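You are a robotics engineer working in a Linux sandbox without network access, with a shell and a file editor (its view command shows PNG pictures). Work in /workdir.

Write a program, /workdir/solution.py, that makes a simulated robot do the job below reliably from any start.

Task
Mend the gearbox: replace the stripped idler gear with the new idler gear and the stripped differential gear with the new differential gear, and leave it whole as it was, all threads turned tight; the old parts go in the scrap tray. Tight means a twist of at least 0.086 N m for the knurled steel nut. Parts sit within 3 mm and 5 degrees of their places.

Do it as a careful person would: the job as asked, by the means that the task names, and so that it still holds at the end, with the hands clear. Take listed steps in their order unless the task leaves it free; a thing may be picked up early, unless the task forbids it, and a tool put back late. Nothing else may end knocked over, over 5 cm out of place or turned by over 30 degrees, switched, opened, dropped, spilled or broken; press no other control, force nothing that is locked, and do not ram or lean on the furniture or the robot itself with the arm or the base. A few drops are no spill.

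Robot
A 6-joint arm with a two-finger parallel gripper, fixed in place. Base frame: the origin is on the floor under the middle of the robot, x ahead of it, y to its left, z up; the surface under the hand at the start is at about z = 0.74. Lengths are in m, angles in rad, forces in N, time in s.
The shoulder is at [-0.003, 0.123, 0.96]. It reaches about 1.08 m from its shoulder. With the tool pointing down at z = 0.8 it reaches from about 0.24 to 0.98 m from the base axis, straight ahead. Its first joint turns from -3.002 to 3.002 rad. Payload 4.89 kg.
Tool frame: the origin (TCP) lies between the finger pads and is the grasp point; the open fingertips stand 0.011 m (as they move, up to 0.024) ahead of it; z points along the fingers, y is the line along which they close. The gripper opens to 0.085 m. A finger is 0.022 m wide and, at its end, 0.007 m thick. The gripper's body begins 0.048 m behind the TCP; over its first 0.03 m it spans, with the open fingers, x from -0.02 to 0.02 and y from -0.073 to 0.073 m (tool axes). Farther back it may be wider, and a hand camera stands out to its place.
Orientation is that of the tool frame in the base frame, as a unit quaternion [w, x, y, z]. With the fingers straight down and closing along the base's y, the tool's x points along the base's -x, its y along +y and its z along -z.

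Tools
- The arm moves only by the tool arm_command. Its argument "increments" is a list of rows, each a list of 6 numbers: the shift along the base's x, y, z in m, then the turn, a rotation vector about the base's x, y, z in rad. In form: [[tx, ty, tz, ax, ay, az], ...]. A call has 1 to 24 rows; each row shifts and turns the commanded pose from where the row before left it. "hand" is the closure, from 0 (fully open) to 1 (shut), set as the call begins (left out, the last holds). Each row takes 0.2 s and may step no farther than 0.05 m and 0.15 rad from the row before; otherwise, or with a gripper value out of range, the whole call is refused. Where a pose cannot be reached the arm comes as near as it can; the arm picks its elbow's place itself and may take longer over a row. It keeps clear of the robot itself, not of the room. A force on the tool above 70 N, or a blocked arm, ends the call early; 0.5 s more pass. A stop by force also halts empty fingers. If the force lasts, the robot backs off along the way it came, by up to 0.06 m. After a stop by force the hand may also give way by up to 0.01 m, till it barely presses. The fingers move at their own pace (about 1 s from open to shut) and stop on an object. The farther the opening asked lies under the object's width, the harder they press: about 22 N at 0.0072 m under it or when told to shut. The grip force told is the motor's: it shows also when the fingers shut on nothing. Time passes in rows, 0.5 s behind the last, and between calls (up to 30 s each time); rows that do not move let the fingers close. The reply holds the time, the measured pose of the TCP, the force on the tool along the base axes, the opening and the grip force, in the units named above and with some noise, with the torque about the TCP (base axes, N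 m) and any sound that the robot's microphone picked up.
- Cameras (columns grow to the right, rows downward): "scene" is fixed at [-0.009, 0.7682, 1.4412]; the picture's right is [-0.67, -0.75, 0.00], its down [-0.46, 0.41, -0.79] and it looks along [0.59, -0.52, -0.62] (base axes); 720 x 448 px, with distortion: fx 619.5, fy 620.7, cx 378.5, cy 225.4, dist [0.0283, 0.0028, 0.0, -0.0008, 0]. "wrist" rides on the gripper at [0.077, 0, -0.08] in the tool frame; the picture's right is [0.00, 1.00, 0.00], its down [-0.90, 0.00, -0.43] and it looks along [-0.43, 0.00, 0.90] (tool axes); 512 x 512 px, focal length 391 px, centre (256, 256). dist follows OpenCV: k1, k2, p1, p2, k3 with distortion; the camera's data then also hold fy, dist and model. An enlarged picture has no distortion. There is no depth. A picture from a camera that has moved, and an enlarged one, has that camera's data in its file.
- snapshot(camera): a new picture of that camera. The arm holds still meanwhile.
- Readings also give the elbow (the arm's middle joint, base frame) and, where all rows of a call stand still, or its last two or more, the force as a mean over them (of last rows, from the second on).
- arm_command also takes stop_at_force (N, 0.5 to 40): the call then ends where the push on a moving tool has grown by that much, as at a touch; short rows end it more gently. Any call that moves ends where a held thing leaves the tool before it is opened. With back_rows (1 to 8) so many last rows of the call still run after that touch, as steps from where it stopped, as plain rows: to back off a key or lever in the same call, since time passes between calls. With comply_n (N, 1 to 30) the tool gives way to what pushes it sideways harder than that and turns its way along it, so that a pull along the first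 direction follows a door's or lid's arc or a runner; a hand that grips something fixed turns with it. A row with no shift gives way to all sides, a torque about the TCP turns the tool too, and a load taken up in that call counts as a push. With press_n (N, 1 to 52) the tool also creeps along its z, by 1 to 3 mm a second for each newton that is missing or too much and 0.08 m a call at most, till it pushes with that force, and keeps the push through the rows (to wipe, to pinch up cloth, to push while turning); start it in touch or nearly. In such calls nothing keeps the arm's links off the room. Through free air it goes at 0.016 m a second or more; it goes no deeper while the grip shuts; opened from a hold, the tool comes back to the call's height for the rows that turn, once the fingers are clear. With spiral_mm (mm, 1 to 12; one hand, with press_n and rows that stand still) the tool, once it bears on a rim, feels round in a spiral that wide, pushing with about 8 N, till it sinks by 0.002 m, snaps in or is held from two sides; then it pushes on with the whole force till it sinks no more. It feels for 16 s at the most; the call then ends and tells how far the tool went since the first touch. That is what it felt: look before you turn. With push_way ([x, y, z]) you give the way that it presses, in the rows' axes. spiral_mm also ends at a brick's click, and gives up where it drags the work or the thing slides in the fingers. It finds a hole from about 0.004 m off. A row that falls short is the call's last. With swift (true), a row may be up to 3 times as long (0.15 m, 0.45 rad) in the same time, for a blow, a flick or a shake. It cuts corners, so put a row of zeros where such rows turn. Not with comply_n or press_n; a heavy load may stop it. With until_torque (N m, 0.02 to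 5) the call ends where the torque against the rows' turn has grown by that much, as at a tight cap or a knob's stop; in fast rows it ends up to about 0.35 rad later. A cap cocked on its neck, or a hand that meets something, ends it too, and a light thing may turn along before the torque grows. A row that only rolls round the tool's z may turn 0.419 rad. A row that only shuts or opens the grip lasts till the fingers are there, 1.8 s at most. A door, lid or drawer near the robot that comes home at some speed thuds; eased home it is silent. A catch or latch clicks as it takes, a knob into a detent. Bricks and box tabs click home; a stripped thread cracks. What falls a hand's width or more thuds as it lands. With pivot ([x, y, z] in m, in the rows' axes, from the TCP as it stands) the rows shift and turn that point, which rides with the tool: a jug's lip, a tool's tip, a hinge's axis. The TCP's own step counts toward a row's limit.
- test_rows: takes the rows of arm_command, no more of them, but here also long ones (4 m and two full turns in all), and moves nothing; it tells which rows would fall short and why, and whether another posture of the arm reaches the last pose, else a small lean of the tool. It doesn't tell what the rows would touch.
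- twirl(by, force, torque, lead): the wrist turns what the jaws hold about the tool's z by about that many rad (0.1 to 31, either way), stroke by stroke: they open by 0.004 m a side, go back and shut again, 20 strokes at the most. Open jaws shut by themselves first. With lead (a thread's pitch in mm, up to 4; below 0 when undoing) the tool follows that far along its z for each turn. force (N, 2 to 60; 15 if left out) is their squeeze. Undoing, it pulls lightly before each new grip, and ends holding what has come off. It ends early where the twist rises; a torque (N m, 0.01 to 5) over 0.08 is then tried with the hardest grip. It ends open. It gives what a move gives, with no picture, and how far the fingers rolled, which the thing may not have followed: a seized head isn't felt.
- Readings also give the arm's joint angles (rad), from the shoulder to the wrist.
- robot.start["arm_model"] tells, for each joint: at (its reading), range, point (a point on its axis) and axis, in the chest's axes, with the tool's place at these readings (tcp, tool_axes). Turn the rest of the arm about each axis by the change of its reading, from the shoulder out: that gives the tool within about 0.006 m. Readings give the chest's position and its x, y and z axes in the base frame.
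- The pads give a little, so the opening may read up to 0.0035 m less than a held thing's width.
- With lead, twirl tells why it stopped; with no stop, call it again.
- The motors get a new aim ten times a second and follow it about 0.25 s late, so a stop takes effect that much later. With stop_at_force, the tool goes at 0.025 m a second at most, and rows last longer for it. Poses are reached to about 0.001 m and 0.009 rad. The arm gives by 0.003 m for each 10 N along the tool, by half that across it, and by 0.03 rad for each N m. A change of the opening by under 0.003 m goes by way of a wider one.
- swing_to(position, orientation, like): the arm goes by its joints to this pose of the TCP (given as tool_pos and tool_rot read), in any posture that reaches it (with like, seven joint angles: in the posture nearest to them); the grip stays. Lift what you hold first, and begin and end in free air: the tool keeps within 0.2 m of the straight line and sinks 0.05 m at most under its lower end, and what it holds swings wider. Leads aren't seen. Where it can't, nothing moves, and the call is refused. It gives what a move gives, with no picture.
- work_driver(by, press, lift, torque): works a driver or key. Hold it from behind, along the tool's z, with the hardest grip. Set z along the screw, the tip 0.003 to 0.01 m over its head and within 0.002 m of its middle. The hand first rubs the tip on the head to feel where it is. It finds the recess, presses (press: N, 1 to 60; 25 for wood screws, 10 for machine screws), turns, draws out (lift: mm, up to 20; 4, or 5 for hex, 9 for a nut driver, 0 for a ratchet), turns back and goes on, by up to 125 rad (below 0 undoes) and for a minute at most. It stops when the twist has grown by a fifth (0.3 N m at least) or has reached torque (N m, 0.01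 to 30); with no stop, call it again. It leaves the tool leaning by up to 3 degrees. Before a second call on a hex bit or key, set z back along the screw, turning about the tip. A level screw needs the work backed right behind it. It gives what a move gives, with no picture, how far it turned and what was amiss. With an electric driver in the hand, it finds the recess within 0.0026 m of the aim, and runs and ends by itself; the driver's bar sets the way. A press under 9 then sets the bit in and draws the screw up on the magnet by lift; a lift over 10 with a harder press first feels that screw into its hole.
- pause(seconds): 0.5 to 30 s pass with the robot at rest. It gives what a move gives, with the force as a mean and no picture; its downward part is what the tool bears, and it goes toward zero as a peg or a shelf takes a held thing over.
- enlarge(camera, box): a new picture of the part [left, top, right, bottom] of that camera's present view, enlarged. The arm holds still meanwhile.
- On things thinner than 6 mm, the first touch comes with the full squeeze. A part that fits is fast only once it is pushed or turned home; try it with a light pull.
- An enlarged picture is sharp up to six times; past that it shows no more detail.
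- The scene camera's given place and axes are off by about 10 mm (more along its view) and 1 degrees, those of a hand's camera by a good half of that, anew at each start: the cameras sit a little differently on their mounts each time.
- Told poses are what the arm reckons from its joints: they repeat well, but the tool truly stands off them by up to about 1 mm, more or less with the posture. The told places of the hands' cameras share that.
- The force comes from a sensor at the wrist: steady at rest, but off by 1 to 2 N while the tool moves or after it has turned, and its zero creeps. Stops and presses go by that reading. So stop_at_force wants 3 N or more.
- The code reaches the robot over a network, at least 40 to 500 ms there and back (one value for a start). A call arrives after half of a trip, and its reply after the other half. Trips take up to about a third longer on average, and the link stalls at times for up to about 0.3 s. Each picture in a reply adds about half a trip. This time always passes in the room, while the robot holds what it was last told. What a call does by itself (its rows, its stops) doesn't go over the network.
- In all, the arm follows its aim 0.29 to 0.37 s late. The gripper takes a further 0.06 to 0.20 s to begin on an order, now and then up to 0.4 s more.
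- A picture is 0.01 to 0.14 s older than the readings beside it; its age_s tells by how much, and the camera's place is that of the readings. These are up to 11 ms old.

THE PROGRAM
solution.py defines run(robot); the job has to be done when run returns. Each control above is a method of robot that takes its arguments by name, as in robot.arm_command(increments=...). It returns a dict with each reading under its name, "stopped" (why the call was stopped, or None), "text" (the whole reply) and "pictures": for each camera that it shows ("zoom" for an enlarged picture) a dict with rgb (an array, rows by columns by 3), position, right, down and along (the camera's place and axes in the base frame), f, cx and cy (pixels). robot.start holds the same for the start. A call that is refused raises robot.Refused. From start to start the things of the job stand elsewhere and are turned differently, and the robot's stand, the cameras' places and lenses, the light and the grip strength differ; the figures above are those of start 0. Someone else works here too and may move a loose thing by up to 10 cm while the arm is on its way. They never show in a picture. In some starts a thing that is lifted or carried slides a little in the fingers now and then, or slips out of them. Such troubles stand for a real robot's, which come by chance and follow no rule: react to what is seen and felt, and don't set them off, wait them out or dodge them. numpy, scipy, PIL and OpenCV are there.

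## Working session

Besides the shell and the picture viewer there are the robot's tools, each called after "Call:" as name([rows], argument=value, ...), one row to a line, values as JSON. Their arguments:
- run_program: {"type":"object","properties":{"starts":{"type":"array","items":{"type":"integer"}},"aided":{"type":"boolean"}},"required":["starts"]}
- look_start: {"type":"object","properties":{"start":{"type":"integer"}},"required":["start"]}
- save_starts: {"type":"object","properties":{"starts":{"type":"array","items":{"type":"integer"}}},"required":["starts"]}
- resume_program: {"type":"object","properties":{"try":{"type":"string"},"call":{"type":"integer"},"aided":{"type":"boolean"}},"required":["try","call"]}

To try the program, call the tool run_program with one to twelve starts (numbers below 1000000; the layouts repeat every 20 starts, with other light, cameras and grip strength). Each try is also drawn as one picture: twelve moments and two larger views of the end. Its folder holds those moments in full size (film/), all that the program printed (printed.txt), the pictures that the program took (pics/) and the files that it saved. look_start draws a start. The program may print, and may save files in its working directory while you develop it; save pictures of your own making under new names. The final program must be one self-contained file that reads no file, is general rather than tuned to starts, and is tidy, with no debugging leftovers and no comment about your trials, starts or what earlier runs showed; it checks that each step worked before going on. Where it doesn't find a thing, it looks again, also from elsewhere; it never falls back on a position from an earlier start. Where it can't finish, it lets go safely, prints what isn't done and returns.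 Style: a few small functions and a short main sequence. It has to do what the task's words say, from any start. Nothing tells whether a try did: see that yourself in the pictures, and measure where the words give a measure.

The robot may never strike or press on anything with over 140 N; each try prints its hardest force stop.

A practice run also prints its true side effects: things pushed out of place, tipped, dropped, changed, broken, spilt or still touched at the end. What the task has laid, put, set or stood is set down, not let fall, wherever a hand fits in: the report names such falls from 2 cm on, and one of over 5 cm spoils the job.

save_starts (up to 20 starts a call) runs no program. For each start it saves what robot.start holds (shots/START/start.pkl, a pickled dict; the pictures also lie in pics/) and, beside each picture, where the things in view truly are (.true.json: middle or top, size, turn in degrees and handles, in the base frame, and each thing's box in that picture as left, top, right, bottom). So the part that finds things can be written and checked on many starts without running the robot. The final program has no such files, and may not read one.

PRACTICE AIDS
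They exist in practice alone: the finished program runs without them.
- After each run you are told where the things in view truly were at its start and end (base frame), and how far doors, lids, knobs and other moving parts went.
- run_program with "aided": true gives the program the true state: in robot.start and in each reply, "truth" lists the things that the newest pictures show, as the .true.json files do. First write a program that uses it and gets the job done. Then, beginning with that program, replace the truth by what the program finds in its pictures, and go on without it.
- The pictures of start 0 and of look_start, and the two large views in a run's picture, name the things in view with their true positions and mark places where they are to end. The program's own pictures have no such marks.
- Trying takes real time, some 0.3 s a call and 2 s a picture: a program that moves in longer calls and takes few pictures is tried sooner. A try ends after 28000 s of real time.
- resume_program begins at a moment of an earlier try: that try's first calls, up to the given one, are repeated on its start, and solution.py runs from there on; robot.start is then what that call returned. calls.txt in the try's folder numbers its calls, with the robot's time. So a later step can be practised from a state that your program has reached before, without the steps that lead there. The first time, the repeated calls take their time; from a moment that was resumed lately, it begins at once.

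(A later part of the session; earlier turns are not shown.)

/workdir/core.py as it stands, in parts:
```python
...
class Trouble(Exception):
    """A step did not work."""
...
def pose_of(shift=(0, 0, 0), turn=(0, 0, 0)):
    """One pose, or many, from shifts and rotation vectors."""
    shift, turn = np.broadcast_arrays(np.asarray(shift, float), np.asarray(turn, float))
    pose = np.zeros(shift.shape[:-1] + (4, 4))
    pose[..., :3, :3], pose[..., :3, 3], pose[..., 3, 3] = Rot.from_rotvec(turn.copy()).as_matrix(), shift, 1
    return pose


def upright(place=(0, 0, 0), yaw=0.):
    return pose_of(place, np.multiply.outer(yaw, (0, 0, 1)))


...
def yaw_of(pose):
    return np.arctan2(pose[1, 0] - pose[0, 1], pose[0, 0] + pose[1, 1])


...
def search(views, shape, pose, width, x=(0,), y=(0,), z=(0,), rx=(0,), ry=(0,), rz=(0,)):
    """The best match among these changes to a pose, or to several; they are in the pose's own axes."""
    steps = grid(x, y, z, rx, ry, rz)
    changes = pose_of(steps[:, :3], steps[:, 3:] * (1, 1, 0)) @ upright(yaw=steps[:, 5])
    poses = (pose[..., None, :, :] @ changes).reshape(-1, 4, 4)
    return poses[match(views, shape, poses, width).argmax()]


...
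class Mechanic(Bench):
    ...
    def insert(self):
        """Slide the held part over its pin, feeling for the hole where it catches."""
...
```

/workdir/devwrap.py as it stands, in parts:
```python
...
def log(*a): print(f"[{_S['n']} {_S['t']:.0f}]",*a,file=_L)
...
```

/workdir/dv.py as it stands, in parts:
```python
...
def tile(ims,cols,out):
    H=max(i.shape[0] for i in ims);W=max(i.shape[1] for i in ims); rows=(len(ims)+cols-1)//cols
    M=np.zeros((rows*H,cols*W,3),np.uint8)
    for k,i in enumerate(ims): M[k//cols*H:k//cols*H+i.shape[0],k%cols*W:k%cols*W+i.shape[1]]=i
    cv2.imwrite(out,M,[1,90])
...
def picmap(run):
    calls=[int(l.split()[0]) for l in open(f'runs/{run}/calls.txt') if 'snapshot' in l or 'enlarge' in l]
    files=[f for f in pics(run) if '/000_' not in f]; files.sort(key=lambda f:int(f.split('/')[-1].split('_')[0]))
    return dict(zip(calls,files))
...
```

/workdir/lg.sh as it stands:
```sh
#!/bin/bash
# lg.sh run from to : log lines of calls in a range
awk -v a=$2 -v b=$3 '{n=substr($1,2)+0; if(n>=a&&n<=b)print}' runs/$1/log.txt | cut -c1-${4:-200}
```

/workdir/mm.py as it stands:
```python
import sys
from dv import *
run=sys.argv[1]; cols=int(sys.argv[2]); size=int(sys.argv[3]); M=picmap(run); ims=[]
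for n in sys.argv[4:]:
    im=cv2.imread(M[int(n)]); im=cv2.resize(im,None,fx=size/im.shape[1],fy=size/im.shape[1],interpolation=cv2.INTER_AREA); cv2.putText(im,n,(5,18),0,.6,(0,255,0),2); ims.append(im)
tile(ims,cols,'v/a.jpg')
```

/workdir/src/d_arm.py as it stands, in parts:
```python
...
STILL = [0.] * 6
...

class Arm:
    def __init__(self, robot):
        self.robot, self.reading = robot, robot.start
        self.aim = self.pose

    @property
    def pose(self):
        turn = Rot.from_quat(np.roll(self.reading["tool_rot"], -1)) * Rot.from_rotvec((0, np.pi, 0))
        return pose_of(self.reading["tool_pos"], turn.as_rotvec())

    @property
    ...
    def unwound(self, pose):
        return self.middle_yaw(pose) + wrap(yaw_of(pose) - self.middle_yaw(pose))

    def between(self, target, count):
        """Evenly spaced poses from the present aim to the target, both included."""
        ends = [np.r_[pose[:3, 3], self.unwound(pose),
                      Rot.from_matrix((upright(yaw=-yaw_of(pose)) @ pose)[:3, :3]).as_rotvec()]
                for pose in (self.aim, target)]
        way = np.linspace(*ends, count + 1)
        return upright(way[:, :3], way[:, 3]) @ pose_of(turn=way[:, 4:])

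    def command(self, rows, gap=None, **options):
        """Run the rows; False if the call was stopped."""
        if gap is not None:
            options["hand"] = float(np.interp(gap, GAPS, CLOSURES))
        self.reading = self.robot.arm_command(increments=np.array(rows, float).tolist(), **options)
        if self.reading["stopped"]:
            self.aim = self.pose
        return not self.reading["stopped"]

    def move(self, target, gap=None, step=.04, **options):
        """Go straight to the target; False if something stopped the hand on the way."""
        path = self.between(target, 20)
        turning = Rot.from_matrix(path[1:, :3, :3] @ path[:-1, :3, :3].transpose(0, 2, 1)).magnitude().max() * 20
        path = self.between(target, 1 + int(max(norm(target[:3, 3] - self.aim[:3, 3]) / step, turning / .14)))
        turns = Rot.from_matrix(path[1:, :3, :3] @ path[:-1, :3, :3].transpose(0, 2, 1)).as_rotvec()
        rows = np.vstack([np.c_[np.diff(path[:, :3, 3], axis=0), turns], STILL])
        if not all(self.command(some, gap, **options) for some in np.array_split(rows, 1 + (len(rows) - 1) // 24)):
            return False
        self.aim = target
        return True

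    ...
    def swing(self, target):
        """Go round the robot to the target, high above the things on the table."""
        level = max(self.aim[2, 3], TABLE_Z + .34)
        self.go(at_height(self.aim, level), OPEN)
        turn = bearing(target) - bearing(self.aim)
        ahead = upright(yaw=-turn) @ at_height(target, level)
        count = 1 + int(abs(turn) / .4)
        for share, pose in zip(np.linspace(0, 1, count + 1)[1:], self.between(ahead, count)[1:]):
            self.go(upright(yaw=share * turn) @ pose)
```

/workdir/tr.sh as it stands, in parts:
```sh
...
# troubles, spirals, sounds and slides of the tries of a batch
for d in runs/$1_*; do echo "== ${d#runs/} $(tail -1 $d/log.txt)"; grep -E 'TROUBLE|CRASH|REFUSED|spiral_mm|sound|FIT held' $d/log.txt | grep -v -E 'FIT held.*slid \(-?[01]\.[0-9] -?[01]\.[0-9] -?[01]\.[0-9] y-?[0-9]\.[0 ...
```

View /workdir/v/a.jpg

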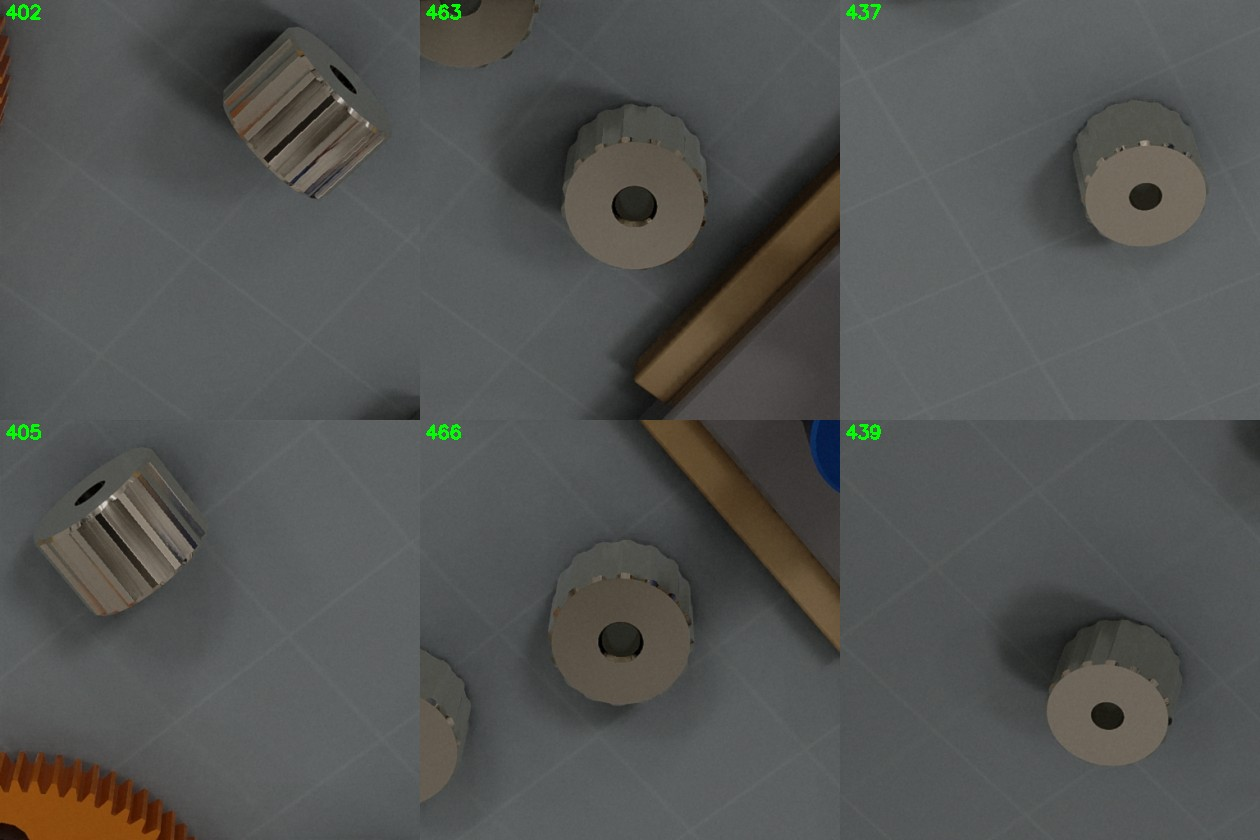

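```bash
cd /workdir && ./lg.sh 015_start5 273 300 170 | grep -E 'stripped diff|CASE|TRAY' | head -12; echo; ./lg.sh 015_start12 83 96 170 | grep -E 'spur'; echo; ./lg.sh 015_start16 388 400 170 | grep -E 'nut'; echo; ./lg.sh 015_start10 757 775 170 | grep -E 'nut'; echo;  ./lg.sh 015_start18 660 700 200 | grep -v -E ' T (idler|diff|gearbox|stripped|scrap)'; python3 - <<'E'
from dv import *
print([k for k in picmap('015_start5') if 273<k<310])
E
```

```text
[277 625]    T stripped differential gear [0.705, -0.313, 0.781] yaw -134.0 tilt 27
[277 625]  TRAY (56.8 210.8 0.0 y0.2 l0.0)
[277 625] > find stripped differential gear
[281 631]  FIT fit_part stripped differential gear [279, 281] 0.00 (764.6 -251.9 788.4 y-48.1 l31.8) moved (-9.3 -10.6 11.3 y-1.6 l31.7) err [54.8, 55.5, -4.5] true yaw -
[291 648]  FIT fit_part stripped differential gear [289, 291] 0.00 (856.4 -196.7 787.8 y-3.7 l31.4) moved (-3.0 6.9 10.7 y-3.7 l31.4) err [146.9, 122.1, -5.1] true yaw -1

[83 190] TROUBLE the spur gear is not in the hand
[85 195] > find spur gear
[87 197]    T spur gear [0.606, -0.063, 0.754] yaw -91.0 tilt 0
[89 201]  FIT fit_part spur gear [87, 89] 0.66 (606.4 -63.3 759.2 y-2.7 l0.2) moved (-7.5 -1.4 0.2 y-1.6 l0.4) err [0.4, -0.4, 0.2] true yaw -91.0 tilt 0 2.1s
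[89 201]  OFFSET spur gear (-37.8 -220.0 -45.8 y-2.7 l0.2)

[392 807]    T knurled steel nut [0.341, 0.619, 0.755] yaw -177.0 tilt 0
[392 807] > find cover's nut
[398 815]  FIT fit_part cover's nut [395, 398] 0.63 (340.6 619.4 760.7 y0.1 l0.2) moved (10.1 -5.3 0.3 y0.0 l0.6) err [-0.4, 0.4, -0.3] true yaw -177.0 tilt 0 0.5s
[398 815]  OFFSET cover's nut (33.4 -188.3 -31.8 y-45.2 l0.2)
[398 815] > pick_up cover's nut

[761 1780]    T knurled steel nut [0.335, 0.503, 0.755] yaw 151.0 tilt 0
[761 1780] > find spur gear's nut
[765 1787]  FIT fit_part spur gear's nut [763, 765] 0.53 (335.2 502.4 760.2 y0.0 l0.7) moved (-5.2 -5.7 -0.2 y0.0 l0.7) err [0.2, -0.6, -0.8] true yaw 151.0 tilt 0 0.5s
[765 1787]  OFFSET spur gear's nut (-52.6 -237.2 -56.2 y-45.1 l0.7)
[765 1787] > pick_up spur gear's nut
[775 1808]    T knurled steel nut [0.203, 0.708, 0.832] yaw 151.0 tilt 1
[775 1808]  FIT held spur gear's nut [775] 0.55 (203.4 707.8 837.1 y0.0 l0.7) slid (0.2 -0.3 0.5 y0.0 l0.4) err [0.3, -0.1, -0.9] true yaw 151.0 tilt 1 0.1s
[775 1808]  LOAD spur gear's nut (-0.4 -0.3 -15.0 y-135.0 l0.4)

[660 1619]   . 16 {'hand': 1.0} (406.3 -643.6 835.6 y81.6 l4.1) F [-2.4, 0.0, 0.2] Tz -0.04 gap 0.0175 44.0  
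[661 1624]   . 16 {'hand': 0.7} (407.5 -643.4 836.0 y135.4 l4.3) F [1.2, -0.8, 4.6] Tz 0.06 gap 0.0257 0.1  
[662 1629]   . 16 {'hand': 1.0} (406.5 -643.4 835.3 y81.5 l4.2) F [-1.8, -0.5, -1.3] Tz -0.03 gap 0.0179 43.5  
[663 1630]   . 1 {'hand': 1.0} (406.5 -643.4 835.3 y81.6 l4.2) F [-2.0, -0.3, -1.2] Tz -0.03 gap 0.0179 44.1  
[664 1632]   . 6 {'stop_at_force': 6} (407.5 -643.3 845.1 y81.5 l4.3) F [-0.9, -0.3, -1.6] Tz 0.0 gap 0.0175 43.5  
[664 1632] > insert
[665 1634]   . 2 {} (407.5 -643.3 852.2 y81.5 l4.3) F [-0.6, 0.2, -1.6] Tz 0.0 gap 0.0175 43.7  
[666 1637]   . 12 {} (407.9 -643.6 851.8 y-0.1 l7.7) F [-0.6, -0.3, 1.6] Tz 0.05 gap 0.0175 43.7  
[666 1637] > see_grip
[667 1637]    T spur gear [0.407, -0.644, 0.8] yaw -177.0 tilt 0
[667 1637]    T knurled steel nut [0.409, -0.646, 0.832] yaw -129.0 tilt 8
[667 1637]  FIT held spur gear's nut [667] 0.46 (403.0 -644.7 845.0 y-171.4 l0.4) slid (-4.8 -0.2 7.6 y-0.0 l7.4) err [-6.0, 1.3, 7.0] true yaw -129.0 tilt 8 0.1s
[667 1637]  LOAD spur gear's nut (-5.1 -0.2 -6.8 y-171.3 l7.4)
[668 1639]   . 3 {'stop_at_force': 6} (411.0 -643.5 842.9 y-0.1 l7.7) F [0.1, -0.3, 0.2] Tz 0.01 gap 0.0175 44.2  
[669 1641]   . 3 {'stop_at_force': 6} (411.2 -643.6 841.8 y-0.1 l7.4) F [0.3, 0.4, 0.9] Tz 0.0 gap 0.0175 43.4 STOP stopped in row 3: the force on the tool changed by as much as was asked; the command
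[669 1641] TROUBLE the hand was stopped: stopped in row 3: the force on the tool changed by as much as was asked; the commanded pose now lies on the row's line, as far along as the tool got
[669 1641] > recover
[670 1643]   . 5 {'stop_at_force': 10} (410.9 -643.9 858.3 y-0.1 l7.4) F [-0.1, -0.4, -0.7] Tz -0.01 gap 0.0175 43.5  
[670 1643] > lay_down
[671 1644]   . 2 {} (384.5 -643.9 849.1 y-0.1 l7.5) F [0.5, -0.3, -0.4] Tz -0.02 gap 0.0175 43.4  
[672 1646]   . 6 {} (260.7 -644.2 849.8 y-0.1 l7.5) F [0.4, 0.0, -0.3] Tz -0.02 gap 0.0175 44.0  
[673 1648]   . 3 {} (233.9 -643.4 809.1 y-0.1 l7.5) F [0.1, -0.1, -0.2] Tz 0.0 gap 0.0175 43.4  
[673 1648] > see_grip
[674 1648]    T knurled steel nut [0.235, -0.646, 0.79] yaw -131.0 tilt 7
[674 1648]  FIT held spur gear's nut [674] 0.69 (237.7 -645.8 792.5 y-171.5 l8.2) slid (8.5 -0.0 -10.1 y-0.6 l9.4) err [3.6, 0.1, -3.4] true yaw -131.0 tilt 7 0.1s
[674 1648]  LOAD spur gear's nut (3.4 -0.3 -16.9 y-171.9 l9.4)
[675 1651]   . 6 {'stop_at_force': 6} (227.2 -642.9 787.4 y-0.1 l9.7) F [-0.4, -0.1, 0.3] Tz 0.0 gap 0.0175 43.8  
[676 1653]   . 13 {'stop_at_force': 3.5} (227.2 -642.8 775.8 y-0.1 l9.7) F [-0.2, 0.3, 0.7] Tz 0.01 gap 0.0175 44.0 STOP stopped in row 9: the force on the tool changed by as much as was asked; the co
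[676 1653] > let_go
[677 1655]   . 1 {'hand': 0.65} (227.3 -642.8 775.9 y-0.1 l9.7) F [0.0, -0.2, 0.6] Tz -0.01 gap 0.0304 0.1  
[677 1655] > find_case
[678 1656]   . 2 {} (227.2 -642.7 809.8 y-0.1 l9.7) F [-0.1, 0.6, -0.3] Tz -0.02 gap 0.0304 0.0  
[679 1658]   . 2 {'hand': 0.0} (234.4 -642.8 849.2 y-4.5 l9.2) F [0.3, 0.1, -0.7] Tz -0.02 gap 0.0846 0.1  
[680 1661]   . 8 {'hand': 0.0} (319.4 -644.2 849.3 y-58.5 l3.0) F [0.0, 0.2, 1.7] Tz 0.01 gap 0.0842 0.1  
[681 1663]   . 5 {'hand': 0.0} (368.8 -644.9 883.6 y-89.8 l0.4) F [0.0, 0.1, 3.1] Tz 0.02 gap 0.0842 0.1  
[682 1663]    T knurled steel nut [0.225, -0.646, 0.755] yaw -131.0 tilt 0
[682 1663]  CASE 682 0.42 (369.2 -644.2 748.8 y-90.0 l0.0)
[682 1663] > find spur gear's nut
[683 1666]   . 5 {'hand': 0.0} (257.3 -645.4 849.6 y-57.6 l0.2) F [0.5, -0.2, 1.7] Tz 0.02 gap 0.0842 0.0  
[684 1667]   . 2 {'hand': 0.0} (235.5 -645.8 849.6 y-51.6 l0.3) F [0.9, -0.4, 1.4] Tz 0.01 gap 0.0842 0.1  
[685 1668]   . 2 {'hand': 0.0} (228.8 -645.9 838.8 y-49.7 l0.3) F [0.5, -0.2, 1.5] Tz 0.02 gap 0.0842 0.1  
[687 1672]   . 12 {'hand': 0.0} (228.9 -646.0 838.3 y-129.9 l0.2) F [0.4, -0.5, 3.3] Tz 0.04 gap 0.0846 0.0  
[688 1672]  FIT fit_part spur gear's nut [686, 688] 0.54 (225.4 -646.2 760.9 y-172.0 l0.4) moved (3.3 0.5 2.0 y0.0 l0.7) err [0.4, -0.1, -0.1] true yaw -131.0 tilt 0 0.4s
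[688 1672]  OFFSET spur gear's nut (1.9 -181.8 -55.9 y-82.0 l0.4)
[688 1672] > pick_up spur gear's nut
[689 1678]   . 18 {'hand': 0.65} (225.4 -646.9 810.3 y0.2 l0.3) F [0.4, 0.1, -0.1] Tz -0.01 gap 0.03 0.0  
[690 1680]   . 5 {'stop_at_force': 6} (225.3 -646.6 792.9 y0.1 l0.3) F [0.2, 0.5, -0.1] Tz 0.01 gap 0.03 0.0  
[691 1681]   . 2 {'stop_at_force': 6} (225.3 -646.6 788.6 y-0.2 l0.4) F [0.1, -0.6, 0.3] Tz -0.01 gap 0.03 0.1  
[692 1683]   . 7 {'stop_at_force': 4} (225.2 -645.7 775.7 y-0.2 l0.4) F [-0.6, 0.0, -0.3] Tz 0.01 gap 0.03 0.0  
[693 1685]   . 1 {'hand': 1.0} (225.2 -645.9 775.9 y0.1 l0.3) F [-0.4, 0.3, -0.1] Tz 0.0 gap 0.0175 44.0  
[694 1687]   . 6 {'stop_at_force': 6} (225.3 -645.8 784.1 y0.1 l0.2) F [-0.1, -0.2, -0.7] Tz -0.03 gap 0.0175 43.7  
[694 1687] > insert
[695 1689]   . 2 {} (225.1 -645.4 811.7 y0.1 l0.3) F [-0.3, -0.1, -0.6] Tz -0.03 gap 0.0175 43.7  
[696 1690]   . 3 {} (262.3 -645.2 851.8 y0.2 l0.3) F [-0.1, -0.6, -0.4] Tz -0.02 gap 0.0175 44.6  
[697 1693]   . 6 {} (407.3 -643.3 851.9 y0.2 l0.3) F [0.3, -0.4, -0.4] Tz 0.0 gap 0.0175 43.5  
[697 1693] > see_grip
[698 1693]    T knurled steel nut [0.407, -0.643, 0.831] yaw -131.0 tilt 0
[698 1693]  FIT held spur gear's nut [698] 0.57 (407.4 -643.6 836.7 y-171.9 l0.7) slid (-0.1 -0.3 -0.2 y0.0 l0.9) err [0.5, -0.6, -0.3] true yaw -131.0 tilt 0 0.1s
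[698 1693]  LOAD spur gear's nut (0.2 -0.3 -15.2 y-172.1 l0.9)
[699 1695]   . 2 {'stop_at_force': 6} (407.3 -643.7 851.2 y-0.3 l0.9) F [-0.3, -0.1, -0.1] Tz 0.01 gap 0.0175 43.7  
[700 1696]   . 3 {'stop_at_force': 6} (406.8 -644.6 846.1 y0.2 l0.9) F [0.7, 0.2, 0.1] Tz 0.0 gap 0.0175 43.8  
[700 1696] > see_grip
[277, 279, 281, 283, 285, 287, 289, 291, 293, 295, 297, 299, 301, 304, 306, 308]
```

```bash
cd /workdir && ./lg.sh 015_start18 596 660 170 | grep -v -E ' T (idler|diff|gearbox|stripped|scrap)' | awk '!/\. 1[0-9] \{.hand/ || NR%6==0'; python3 mm.py 015_start5 2 512 277 283
```

```text
[596 1392]    T knurled steel nut [0.407, -0.645, 0.825] yaw 26.0 tilt 1
[596 1392]  FIT held spur gear's nut [596] 0.57 (407.4 -645.1 830.4 y-171.3 l0.1) slid (0.0 0.2 0.1 y-0.0 l0.6) err [0.4, -0.1, -0.6] true yaw 26.0 tilt 1 0.1s
[596 1392]  LOAD spur gear's nut (0.4 -0.1 -13.8 y-170.9 l0.6)
[597 1394]   . 2 {} (408.0 -645.8 843.6 y0.2 l0.6) F [-0.4, -0.3, -0.4] Tz 0.0 gap 0.0179 43.5  
[598 1396]   . 8 {'stop_at_force': 4} (407.9 -645.5 839.5 y0.2 l0.8) F [0.2, 1.0, -0.8] Tz 0.0 gap 0.0179 43.9 STOP stopped in row 5: the force on the tool changed by as 
[599 1397]   . 6 {'stop_at_force': 4} (407.9 -645.5 839.4 y0.2 l0.7) F [-0.7, -0.5, -0.2] Tz -0.01 gap 0.0179 43.2 STOP stopped in row 3: the force on the tool changed by
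[600 1404]   . 5 {'press_n': 6, 'spiral_mm': 3} (406.4 -644.1 834.9 y0.3 l0.2) F [-0.1, -0.3, 1.0] Tz 0.0 gap 0.0179 43.3 STOP stopped in row 5: it sank and bears again, 
[601 1406]   . 3 {'stop_at_force': 4} (406.4 -644.1 834.9 y0.2 l0.2) F [0.1, -0.3, 1.0] Tz 0.02 gap 0.0179 44.0 STOP stopped in row 3: the force on the tool changed by as
[601 1406] > let_go
[602 1408]   . 1 {'hand': 0.65} (406.4 -644.1 834.9 y0.3 l0.2) F [0.3, -0.3, 0.4] Tz 0.01 gap 0.0308 0.1  
[602 1408] > find_case
[603 1409]   . 2 {} (406.4 -644.1 849.3 y0.3 l0.2) F [-0.1, 0.1, 0.4] Tz -0.01 gap 0.0308 0.0  
[604 1411]   . 4 {'hand': 0.0} (396.9 -644.5 849.5 y-22.3 l0.2) F [0.3, -0.1, 1.1] Tz 0.01 gap 0.0846 0.0  
[606 1414]    T spur gear [0.407, -0.644, 0.8] yaw -178.0 tilt 0
[606 1414]    T knurled steel nut [0.435, -0.644, 0.787] yaw 28.0 tilt 0
[606 1414]    T knurled steel nut [0.303, -0.644, 0.787] yaw 2.0 tilt 0
[606 1414]    T knurled steel nut [0.407, -0.644, 0.815] yaw 24.0 tilt 0
[606 1414]  CASE 606 0.42 (368.9 -644.4 748.8 y-90.0 l0.0)
[606 1414] > find spur gear's nut
[607 1416]   . 6 {'hand': 0.0} (406.5 -644.6 901.2 y-129.9 l0.3) F [-0.1, -0.7, 3.9] Tz 0.05 gap 0.0846 0.0  
[610 1420]  FIT fit_part spur gear's nut [608, 610] 0.53 (406.9 -644.4 822.0 y-170.7 l1.1) moved (-0.1 0.3 0.9 y0.0 l1.1) err [-0.1, -0.5, 1.0] true yaw 24.0 tilt 0 0.4s
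[610 1420]  OFFSET spur gear's nut (-0.0 -0.0 5.2 y-80.7 l1.1)
[610 1420] > tighten spur gear's nut
[611 1424]   . 8 {'hand': 0.65} (406.4 -644.9 869.4 y-0.2 l0.1) F [0.4, -0.3, 0.2] Tz 0.02 gap 0.0304 0.1  
[612 1426]   . 5 {'stop_at_force': 6} (406.7 -643.5 853.0 y0.2 l0.1) F [-0.6, 0.1, 0.2] Tz 0.0 gap 0.0304 0.0  
[613 1428]   . 2 {'stop_at_force': 6} (406.9 -644.8 849.1 y-0.2 l0.4) F [0.3, 0.4, 0.6] Tz -0.01 gap 0.0304 0.0  
[614 1430]   . 7 {'stop_at_force': 4} (407.0 -644.5 836.0 y-0.2 l0.3) F [0.2, -0.5, -0.9] Tz 0.01 gap 0.0304 0.1  
[615 1432]   . 6 {'hand': 0.7} (407.0 -644.4 835.9 y72.8 l0.4) F [-0.4, -0.1, -2.1] Tz -0.02 gap 0.0257 0.0  
[621 1458]   . 15 {'hand': 0.7} (406.8 -643.8 834.1 y72.9 l0.3) F [-0.5, -0.1, -2.8] Tz -0.03 gap 0.0254 0.1  
[627 1484]   . 15 {'hand': 0.7} (406.7 -644.2 832.4 y72.8 l0.2) F [-0.5, 0.4, -2.7] Tz -0.03 gap 0.025 0.1  
[632 1515]   . 0 {'by': 0.9, 'force': 60, 'torque': 0.12, 'lead': 0.7} (406.5 -644.4 831.6 y16.9 l0.2) F [-0.2, -0.6, -0.9] Tz -0.01 gap 0.0277 0.0 STOP the twist at the 
[633 1517]   . 3 {'hand': 0.7} (406.5 -644.4 831.6 y23.0 l0.2) F [0.3, -0.7, -1.7] Tz -0.02 gap 0.0254 0.2  
[634 1532]   . 0 {'by': 0.9, 'force': 60, 'torque': 0.18, 'lead': 0.7} (406.6 -644.4 831.7 y8.3 l0.2) F [-0.8, -0.6, -1.0] Tz 0.0 gap 0.0277 0.0 STOP the twist at the wri
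[634 1532] > find_case
[635 1533]   . 2 {} (406.6 -644.0 849.8 y8.3 l0.2) F [-0.1, -0.6, -1.1] Tz -0.02 gap 0.0277 0.1  
[636 1535]   . 5 {'hand': 0.0} (395.5 -644.0 849.6 y-21.6 l0.2) F [0.5, -0.6, 0.2] Tz 0.01 gap 0.0846 0.0  
[638 1538]    T knurled steel nut [0.407, -0.644, 0.811] yaw 26.0 tilt 0
[638 1538]  CASE 638 0.44 (368.8 -644.7 748.8 y-90.0 l0.0)
[638 1538] > find spur gear's nut
[639 1541]   . 6 {'hand': 0.0} (407.2 -644.6 897.0 y-130.1 l0.1) F [0.3, -1.1, 2.6] Tz 0.04 gap 0.0846 0.1  
[642 1545]  FIT fit_part spur gear's nut [640, 642] 0.49 (406.6 -644.6 816.8 y-89.9 l4.4) moved (-0.0 -0.2 0.0 y0.1 l4.4) err [-0.5, -1.1, -0.2] true yaw 26.0 tilt 0 0.5s
[642 1545]  OFFSET spur gear's nut (-0.0 -0.2 0.0 y0.1 l4.4)
[642 1545] > pick_up spur gear's nut
[644 1551]   . 5 {'stop_at_force': 6} (407.5 -642.2 848.8 y29.8 l4.3) F [0.5, 0.0, 0.4] Tz 0.01 gap 0.03 0.1  
[645 1552]   . 2 {'stop_at_force': 6} (407.3 -643.5 844.7 y30.4 l4.7) F [-0.5, -0.1, -0.4] Tz 0.0 gap 0.03 0.1  
[646 1555]   . 7 {'stop_at_force': 4} (407.5 -643.4 831.6 y29.8 l4.3) F [0.0, -0.5, 0.0] Tz 0.0 gap 0.03 0.1  
[647 1558]   . 13 {'hand': 0.7} (407.8 -643.4 831.4 y135.4 l4.2) F [1.5, -0.9, 4.1] Tz 0.06 gap 0.0254 0.0  
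[653 1586]   . 16 {'hand': 0.7} (407.4 -643.3 833.3 y135.3 l4.4) F [1.1, -0.7, 4.3] Tz 0.05 gap 0.0257 0.1  
[659 1614]   . 16 {'hand': 0.7} (407.5 -643.5 835.2 y135.4 l4.5) F [1.1, -0.7, 4.7] Tz 0.05 gap 0.0257 0.1  
```

View /workdir/v/a.jpg

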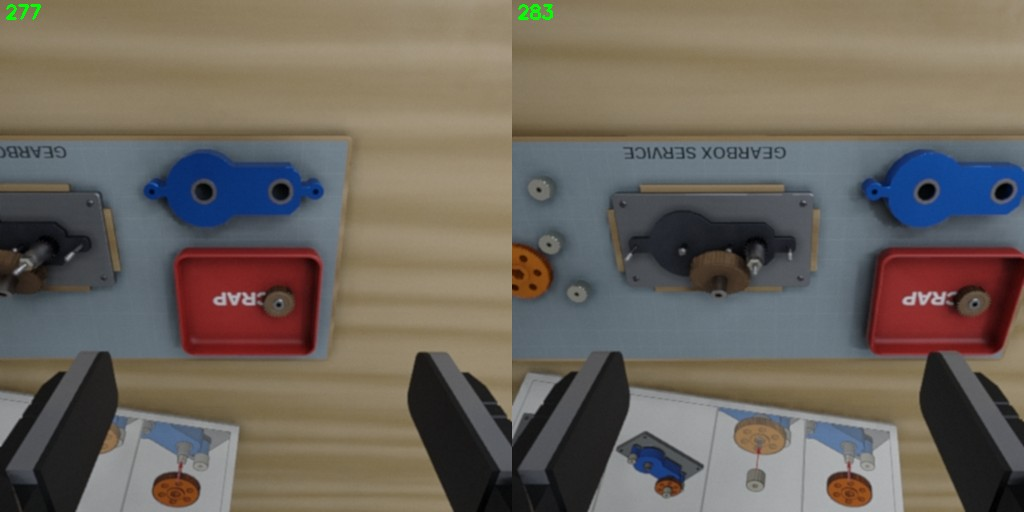

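```bash
cd /workdir && for d in runs/01[0-5]_*; do grep -E 'FIT held' $d/log.txt | grep -v -E 'slid \(-?[01]\.[0-9] -?[01]\.[0-9] -?[01]\.[0-9] y-?[0-9]\.[0-9] l[012]\.' | sed -E "s/ +FIT held//; s/\([^)]*\) slid/slid/; s/true yaw.*tilt/tilt/; s|^|${d#runs/} |" | cut -c1-170; done; grep -c 'FIT held' runs/015_*/log.txt | tr '\n' ' '
```

```text
012_start4 [60 151] spur gear's nut [60] 0.62 slid (4.0 1.7 -4.8 y0.0 l4.2) err [-3.7, 2.6, -5.7] tilt 0 0.1s
015_start17 [595 1265] spur gear's nut [595] 0.61 slid (2.4 -0.1 -3.0 y-0.0 l2.8) err [-1.1, 3.9, -3.0] tilt 0 0.2s
015_start18 [667 1637] spur gear's nut [667] 0.46 slid (-4.8 -0.2 7.6 y-0.0 l7.4) err [-6.0, 1.3, 7.0] tilt 8 0.1s
015_start18 [674 1648] spur gear's nut [674] 0.69 slid (8.5 -0.0 -10.1 y-0.6 l9.4) err [3.6, 0.1, -3.4] tilt 7 0.1s
015_start5 [60 156] spur gear's nut [60] 0.67 slid (3.9 0.2 -2.3 y0.0 l2.6) err [1.8, 2.2, -3.0] tilt 0 0.1s
015_start7 [119 296] cover's nut [119] 0.61 slid (5.0 -0.0 -4.4 y-0.0 l3.3) err [4.1, 0.5, -5.0] tilt 0 0.2s
015_start7 [479 958] cover's nut [479] 0.43 slid (2.1 0.2 -3.0 y0.0 l6.1) err [1.9, -0.5, -3.2] tilt 180 0.1s
015_start9 [63 156] spur gear's nut [63] 0.56 slid (-5.1 0.2 8.1 y-0.0 l6.4) err [-0.5, -6.2, 7.2] tilt 1 0.1s
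runs/015_start10/log.txt:23 runs/015_start11/log.txt:9 runs/015_start12/log.txt:21 runs/015_start13/log.txt:21 runs/015_start14/log.txt:21 runs/015_start15/log.txt:21 runs/015_start16/log.txt:21 runs/015_start17/log.txt:21 runs/015_start18/log.txt:25 runs/015_start5/log.txt:6 runs/015_start7/log.txt:15 runs/015_start9/log.txt:21 grep: runs/010_start10/log.txt: No such file or directory
grep: runs/010_start13/log.txt: No such file or directory
grep: runs/010_start18/log.txt: No such file or directory
grep: runs/010_start2/log.txt: No such file or directory
grep: runs/010_start3/log.txt: No such file or directory
grep: runs/010_start5/log.txt: No such file or directory
grep: runs/010_start7/log.txt: No such file or directory
grep: runs/010_start8/log.txt: No such file or directory
```

```bash
cd /workdir && python3 - <<'E'
import glob,re,numpy as np
for f in sorted(glob.glob('runs/01[1-5]_*/log.txt')):
    for l in open(f):
        m=re.search(r'^\[(\d+).*FIT held (.*?) \[.*\] ([\d.]+) \(.*slid \((.*?)\) err \[(.*?)\] true yaw (\S+) tilt (\d+)',l)
        if m:
            e=np.array(eval(m[5])); s=m[4].split()
            if abs(e).max()>1.7 or int(m[7])>=2 or float(m[3])<.36 or abs(float(s[3][1:]))>3: print(f[5:-8],m[1],m[2],m[3],'slid',m[4],'err',e,'tilt',m[7])
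E
```

```text
012_start1 83 spur gear 0.52 slid -0.6 -0.1 0.7 y-1.9 l1.7 err [-0.4  0.1  0.2] tilt 2
012_start2 122 cover's nut 0.53 slid -0.3 1.1 -1.1 y0.0 l0.7 err [-0.9  0.4 -1.9] tilt 0
012_start2 340 new differential gear 0.41 slid -0.6 0.6 -0.5 y7.3 l0.4 err [-1.  -0.3 -0. ] tilt 0
012_start4 60 spur gear's nut 0.62 slid 4.0 1.7 -4.8 y0.0 l4.2 err [-3.7  2.6 -5.7] tilt 0
015_start10 60 spur gear's nut 0.70 slid -0.3 -0.2 -0.7 y0.0 l1.1 err [-0.  -0.2 -1.9] tilt 1
015_start10 119 cover's nut 0.64 slid -0.2 -0.1 -1.4 y0.0 l2.2 err [-1.   0.6 -2.4] tilt 0
015_start10 538 cover's nut 0.63 slid -0.1 -0.4 0.1 y-0.1 l2.1 err [ 0.6 -1.1 -0.2] tilt 7
015_start12 82 spur gear 0.46 slid 0.0 0.3 -0.7 y-6.3 l0.1 err [-0.4 -1.   0.9] tilt 0
015_start14 81 spur gear 0.54 slid -0.3 -0.2 0.6 y-1.8 l1.4 err [ 0.8 -0.3  0.3] tilt 2
015_start15 302 new idler gear 0.55 slid -0.2 0.3 -0.6 y4.4 l0.5 err [ 0.5 -1.3  0.9] tilt 0
015_start16 82 spur gear 0.51 slid -0.4 0.3 0.2 y-1.8 l1.5 err [-0.  -0.3 -0.2] tilt 2
015_start17 81 spur gear 0.53 slid -0.5 0.4 0.1 y-2.0 l1.6 err [-0.8  1.2 -0.5] tilt 2
015_start17 272 stripped differential gear 0.35 slid -0.4 0.4 -0.0 y-0.1 l0.5 err [-0.6  0.6  0.3] tilt 0
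015_start17 595 spur gear's nut 0.61 slid 2.4 -0.1 -3.0 y-0.0 l2.8 err [-1.1  3.9 -3. ] tilt 0
015_start18 84 spur gear 0.50 slid -0.2 -0.0 0.7 y-1.8 l1.8 err [-0.2  0.2 -0. ] tilt 2
015_start18 560 spur gear 0.14 slid -0.1 0.7 -0.2 y2.6 l0.8 err [0.1 1.2 0.3] tilt 0
015_start18 667 spur gear's nut 0.46 slid -4.8 -0.2 7.6 y-0.0 l7.4 err [-6.   1.3  7. ] tilt 8
015_start18 674 spur gear's nut 0.69 slid 8.5 -0.0 -10.1 y-0.6 l9.4 err [ 3.6  0.1 -3.4] tilt 7
015_start5 60 spur gear's nut 0.67 slid 3.9 0.2 -2.3 y0.0 l2.6 err [ 1.8  2.2 -3. ] tilt 0
015_start7 82 spur gear 0.51 slid -0.6 0.1 -0.0 y3.5 l2.0 err [0.2 0.6 0.1] tilt 2
015_start7 119 cover's nut 0.61 slid 5.0 -0.0 -4.4 y-0.0 l3.3 err [ 4.1  0.5 -5. ] tilt 0
015_start7 476 cover's nut 0.35 slid 0.0 0.0 0.0 y0.0 l0.4 err [-0.  -0.3  0.2] tilt 179
015_start7 479 cover's nut 0.43 slid 2.1 0.2 -3.0 y0.0 l6.1 err [ 1.9 -0.5 -3.2] tilt 180
015_start9 63 spur gear's nut 0.56 slid -5.1 0.2 8.1 y-0.0 l6.4 err [-0.5 -6.2  7.2] tilt 1
```

```bash
cd /workdir && ./lg.sh 015_start10 526 560 200 | grep -v -E ' T (idler|diff|gearbox|stripped|scrap|spur)'; echo; ./lg.sh 015_start18 553 566 200 | grep -v -E ' T (idler|diff|gearbox|stripped|scrap|knur)'; grep -E 'STEP' runs/015_start10/log.txt | tail -8
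```

```text
[526 1216]   . 6 {'hand': 0.7} (183.3 726.6 811.6 y89.9 l4.2) F [-0.5, -0.6, 0.3] Tz -0.01 gap 0.0248 0.1  
[527 1219]   . 6 {'hand': 1.0} (184.3 726.6 811.7 y-179.3 l4.1) F [2.8, -0.3, 0.3] Tz -0.03 gap 0.0175 21.4  
[528 1222]   . 6 {'hand': 0.7} (183.3 726.8 811.7 y90.1 l4.0) F [-0.5, -0.3, -0.1] Tz -0.03 gap 0.0248 0.0  
[529 1224]   . 6 {'hand': 1.0} (184.1 726.5 811.9 y-179.2 l4.6) F [2.7, 0.2, -0.2] Tz -0.01 gap 0.0175 21.1  
[530 1227]   . 6 {'hand': 0.7} (183.4 726.4 811.8 y90.2 l4.1) F [-0.3, -0.3, 0.5] Tz -0.03 gap 0.0259 0.0  
[531 1230]   . 6 {'hand': 1.0} (184.4 726.3 812.3 y-179.1 l4.6) F [2.6, 0.4, -0.8] Tz 0.0 gap 0.0173 21.7  
[532 1232]   . 6 {'hand': 0.7} (183.2 726.5 812.1 y89.9 l4.2) F [-0.1, -0.2, 0.1] Tz -0.02 gap 0.0257 0.1  
[533 1234]   . 6 {'hand': 1.0} (183.8 726.3 812.1 y-179.3 l4.2) F [2.9, 1.1, -0.3] Tz 0.0 gap 0.0175 22.2  
[534 1236]   . 1 {'hand': 1.0} (183.8 726.3 812.2 y-179.2 l4.2) F [2.7, 0.7, -0.5] Tz 0.0 gap 0.0175 21.5  
[535 1238]   . 6 {'stop_at_force': 6} (183.3 726.3 821.1 y-179.3 l4.2) F [-0.1, 0.2, -0.3] Tz -0.01 gap 0.0175 21.7  
[535 1238] > insert
[536 1240]   . 3 {} (183.4 726.4 852.9 y-179.3 l4.2) F [-0.2, 0.0, -0.5] Tz -0.01 gap 0.0175 21.9  
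[537 1242]   . 7 {} (183.7 725.9 852.9 y135.4 l6.9) F [-0.4, 0.3, 0.2] Tz -0.01 gap 0.0175 21.5  
[537 1242] > see_grip
[538 1242]    T knurled steel nut [0.183, 0.73, 0.832] yaw 1.0 tilt 7
[538 1242]    T knurled steel nut [0.329, 0.582, 0.755] yaw 157.0 tilt 0
[538 1242]  FIT held cover's nut [538] 0.63 (183.8 728.2 837.7 y0.3 l6.6) slid (-0.1 -0.4 0.1 y-0.1 l2.1) err [0.6, -1.1, -0.2] true yaw 1.0 tilt 7 0.1s
[538 1242]  LOAD cover's nut (0.3 -0.4 -15.3 y-135.1 l2.1)
[539 1245]   . 7 {'stop_at_force': 6} (183.8 725.9 826.7 y135.4 l2.1) F [0.3, -0.2, 0.0] Tz 0.0 gap 0.0175 21.6  
[540 1246]   . 2 {'stop_at_force': 6} (183.9 726.0 821.7 y135.4 l2.1) F [0.2, 0.1, -0.1] Tz 0.01 gap 0.0175 22.3  
[540 1246] > see_grip
[541 1246]    T knurled steel nut [0.184, 0.727, 0.801] yaw 1.0 tilt 1
[541 1246]  FIT held cover's nut [541] 0.54 (184.2 726.4 806.6 y0.3 l0.5) slid (0.1 0.4 0.2 y-0.0 l2.3) err [0.1, -0.6, -0.4] true yaw 1.0 tilt 1 0.1s
[541 1246]  LOAD cover's nut (0.4 -0.0 -15.1 y-135.2 l2.3)
[542 1248]   . 2 {} (183.7 725.8 820.3 y135.4 l2.1) F [-0.1, 0.1, -0.5] Tz 0.0 gap 0.0175 21.7  
[543 1250]   . 8 {'stop_at_force': 4} (183.6 726.0 811.9 y135.4 l1.9) F [0.1, 0.6, 0.4] Tz 0.02 gap 0.0175 22.1 STOP stopped in row 7: the force on the tool changed by as much as was asked; the comman
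[543 1250] > let_go
[544 1252]   . 1 {'hand': 0.65} (183.6 726.0 812.0 y135.2 l2.1) F [0.1, 0.3, 0.2] Tz 0.0 gap 0.0297 0.1  
[544 1252] > find_case
[545 1253]   . 2 {} (183.6 726.2 849.4 y135.2 l2.2) F [-0.2, -0.1, -0.4] Tz -0.02 gap 0.0297 0.0  
[546 1256]   . 7 {'hand': 0.0} (207.6 703.5 848.9 y90.2 l1.2) F [-0.5, -0.3, 0.1] Tz -0.02 gap 0.0845 0.1  
[547 1258]   . 7 {'hand': 0.0} (230.4 680.0 883.1 y45.3 l0.6) F [-1.2, -1.1, 0.6] Tz -0.06 gap 0.0845 0.0  
[548 1258]    T knurled steel nut [0.183, 0.728, 0.791] yaw 0.0 tilt 0
[548 1258]  CASE 548 0.55 (230.6 680.5 748.4 y45.3 l0.0)
[548 1258] > find cover's nut
[549 1261]   . 6 {'hand': 0.0} (183.4 726.6 876.5 y85.2 l0.5) F [-0.1, -0.5, 0.4] Tz -0.03 gap 0.0845 0.0  
[551 1265]   . 12 {'hand': 0.0} (183.5 726.5 876.5 y5.2 l0.4) F [-1.4, -1.9, 2.0] Tz -0.09 gap 0.0845 0.0  
[552 1265]  FIT fit_part cover's nut [550, 552] 0.50 (183.7 726.9 796.4 y0.3 l0.4) moved (-0.1 0.5 -0.3 y-0.0 l0.3) err [0.7, -1.1, -0.6] true yaw 0.0 tilt 0 0.5s
[552 1265]  OFFSET cover's nut (-0.0 0.0 4.0 y-45.0 l0.4)
[552 1265] > tighten cover's nut
[553 1270]   . 16 {'hand': 0.65} (183.5 726.4 848.4 y122.1 l0.4) F [-0.3, -0.2, 0.5] Tz 0.01 gap 0.03 0.0  
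[554 1272]   . 3 {'hand': 0.65} (183.5 726.3 848.5 y135.2 l0.3) F [0.2, 0.0, 0.2] Tz 0.0 gap 0.03 0.0  
[555 1274]   . 5 {'stop_at_force': 6} (183.9 727.4 828.4 y135.1 l0.4) F [0.0, 0.3, -0.5] Tz 0.0 gap 0.03 0.0  
[556 1275]   . 2 {'stop_at_force': 6} (183.9 726.7 824.5 y135.6 l0.3) F [-0.3, -0.2, 0.2] Tz 0.0 gap 0.03 0.1  
[557 1278]   . 7 {'stop_at_force': 4} (183.8 727.0 811.6 y135.1 l0.3) F [0.1, 0.2, 0.4] Tz -0.01 gap 0.03 0.1  
[558 1280]   . 4 {'hand': 0.7} (183.8 726.9 811.4 y-179.2 l0.4) F [0.1, 0.1, -0.3] Tz -0.01 gap 0.0259 0.0  
[559 1282]   . 6 {'hand': 0.84} (183.1 726.2 811.5 y90.0 l0.4) F [-1.5, -1.4, 0.4] Tz -0.01 gap 0.0181 12.0  
[560 1285]   . 6 {'hand': 0.7} (183.3 726.8 810.9 y-179.4 l0.5) F [0.3, 0.4, -0.3] Tz 0.0 gap 0.0251 0.1  

[553 1314]   . 3 {'stop_at_force': 6} (189.7 -675.4 783.2 y0.2 l0.0) F [0.3, -0.5, -0.4] Tz -0.01 gap 0.0651 0.1  
[554 1317]   . 6 {'stop_at_force': 4} (189.5 -675.4 771.6 y-0.2 l0.1) F [0.5, 0.4, -0.1] Tz 0.01 gap 0.0651 0.1  
[555 1319]   . 1 {'hand': 1.0} (188.9 -675.7 771.8 y-0.2 l0.2) F [0.5, 0.7, 0.0] Tz 0.0 gap 0.053 42.7  
[556 1321]   . 6 {'stop_at_force': 6} (189.0 -675.4 779.6 y-0.2 l0.2) F [0.2, -0.1, 0.1] Tz -0.02 gap 0.053 42.6  
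[556 1321] > insert
[557 1323]   . 2 {} (189.1 -675.5 809.9 y-0.2 l0.2) F [0.2, 0.1, -0.1] Tz -0.03 gap 0.053 43.0  
[558 1324]   . 4 {} (265.8 -664.7 849.4 y-0.2 l0.2) F [0.1, 0.0, 0.0] Tz -0.01 gap 0.053 43.1  
[559 1327]   . 6 {} (408.0 -645.5 848.9 y-0.2 l0.2) F [0.0, -0.2, 0.2] Tz -0.01 gap 0.053 42.6  
[559 1327] > see_grip
[560 1327]    T spur gear [0.408, -0.646, 0.831] yaw -178.0 tilt 0
[560 1327]  FIT held spur gear [560] 0.14 (408.0 -644.8 836.3 y-87.5 l0.7) slid (-0.1 0.7 -0.2 y2.6 l0.8) err [0.1, 1.2, 0.3] true yaw -178.0 tilt 0 0.9s
[560 1327]  LOAD spur gear (0.1 0.0 -12.4 y-89.9 l0.2)
[561 1330]   . 2 {'stop_at_force': 6} (407.4 -644.8 846.4 y-0.2 l0.2) F [0.1, 0.1, -0.8] Tz 0.02 gap 0.053 42.9  
[562 1331]   . 3 {'stop_at_force': 6} (407.3 -644.8 841.5 y-0.2 l0.2) F [-0.1, 0.0, 0.1] Tz 0.0 gap 0.053 43.1  
[562 1331] > see_grip
[563 1331]    T spur gear [0.408, -0.645, 0.824] yaw -178.0 tilt 0
[563 1331]  FIT held spur gear [563] 0.51 (407.3 -645.1 829.1 y-90.0 l0.1) slid (-0.2 -0.3 0.1 y0.1 l0.3) err [-0.7, -0.1, 0.1] true yaw -178.0 tilt 0 1.1s
[563 1331]  LOAD spur gear (-0.0 -0.3 -12.4 y-89.8 l0.3)
[564 1334]   . 2 {} (407.8 -645.7 840.5 y-0.2 l0.2) F [-0.5, 0.6, -0.3] Tz 0.0 gap 0.053 43.2  
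[565 1337]   . 15 {'stop_at_force': 4} (407.5 -645.2 822.0 y-0.2 l0.1) F [0.4, 0.7, 0.4] Tz -0.01 gap 0.053 43.5 STOP stopped in row 12: the force on the tool changed by as much as was asked; the comm
[566 1339]   . 6 {'stop_at_force': 4} (407.2 -644.9 817.7 y-0.2 l0.1) F [0.0, -0.3, 0.4] Tz 0.01 gap 0.053 42.9 STOP stopped in row 6: the force on the tool changed by as much as was asked; the comman
[566 1339] > let_go
[254 613] STEP scrap stripped differential gear
[283 671] STEP fit new idler gear
[314 730] STEP fit new differential gear
[344 788] STEP fit cover
[375 848] STEP fit cover's nut
[617 1439] STEP fit cover's nut
[683 1626] STEP fit spur gear
[716 1691] STEP fit spur gear's nut
```

```bash
cd /workdir && mkdir -p v/src015 && cp src/*.py v/src015/ && python3 - <<'E'
import re
def sub(path, old, new, count=1):
    s=open(path).read(); assert old in s, (path, old[:60]); open(path,'w').write(s.replace(old,new,count))
# --- arm
sub('src/d_arm.py','''        if self.reading["stopped"]:
            self.aim = self.pose
        return not self.reading["stopped"]
''','''        short = "out of reach" in self.reading["text"]
        if short or self.reading["stopped"]:
            self.aim = self.pose
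        if short:
            raise Trouble("the arm does not reach that far")
        return not self.reading["stopped"]
''')
sub('src/d_arm.py','''    def between(self, target, count):
        """Evenly spaced poses from the present aim to the target, both included."""
        ends = [np.r_[pose[:3, 3], self.unwound(pose),
                      Rot.from_matrix((upright(yaw=-yaw_of(pose)) @ pose)[:3, :3]).as_rotvec()]
                for pose in (self.aim, target)]
        way = np.linspace(*ends, count + 1)
        return upright(way[:, :3], way[:, 3]) @ pose_of(turn=way[:, 4:])
''','''    def between(self, start, target, count):
        """Evenly spaced poses from the start to the target, both included."""
        ends = [np.r_[pose[:3, 3], self.unwound(pose),
                      Rot.from_matrix((upright(yaw=-yaw_of(pose)) @ pose)[:3, :3]).as_rotvec()]
                for pose in (start, target)]
        way = np.linspace(*ends, count + 1)
        return upright(way[:, :3], way[:, 3]) @ pose_of(turn=way[:, 4:])

    def reaches(self, *targets):
        """Whether the arm can go straight to each target in turn."""
        rows = np.vstack([rows_along(self.between(*leg, 6)) for leg in zip((self.aim,) + targets, targets)])
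        return "fall short" not in self.robot.test_rows(increments=rows.tolist())["text"]
''')
sub('src/d_arm.py','''        path = self.between(target, 20)
        turning = Rot.from_matrix(path[1:, :3, :3] @ path[:-1, :3, :3].transpose(0, 2, 1)).magnitude().max() * 20
        path = self.between(target, 1 + int(max(norm(target[:3, 3] - self.aim[:3, 3]) / step, turning / .14)))
        turns = Rot.from_matrix(path[1:, :3, :3] @ path[:-1, :3, :3].transpose(0, 2, 1)).as_rotvec()
        rows = np.vstack([np.c_[np.diff(path[:, :3, 3], axis=0), turns], STILL])
''','''        shift, turn = 20 * norm(rows_along(self.between(self.aim, target, 20)).reshape(-1, 2, 3), axis=2).max(0)
        rows = np.vstack([rows_along(self.between(self.aim, target, 1 + int(max(shift / step, turn / .14)))), STILL])
''')
sub('src/d_arm.py','self.between(ahead, count)','self.between(self.aim, ahead, count)')
sub('src/d_arm.py','''

class Arm:''','''

def rows_along(path):
    turns = Rot.from_matrix(path[1:, :3, :3] @ path[:-1, :3, :3].transpose(0, 2, 1)).as_rotvec()
    return np.c_[np.diff(path[:, :3, 3], axis=0), turns]


class Arm:''')
E
for s in 0 3 4 5 10 11 12 15; do echo shots/$s/pics/000_scene.png; done > /tmp/l.txt; python3 - <<'E'
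import cv2,sys
sys.path.insert(0,'/workdir')
from dv import tile
tile([cv2.resize(cv2.imread(f'/workdir/shots/{s}/pics/000_scene.png'),None,fx=.5,fy=.5,interpolation=cv2.INTER_AREA) for s in range(20)],4,'/workdir/v/a.jpg')
E
```

```text
(no output)
```

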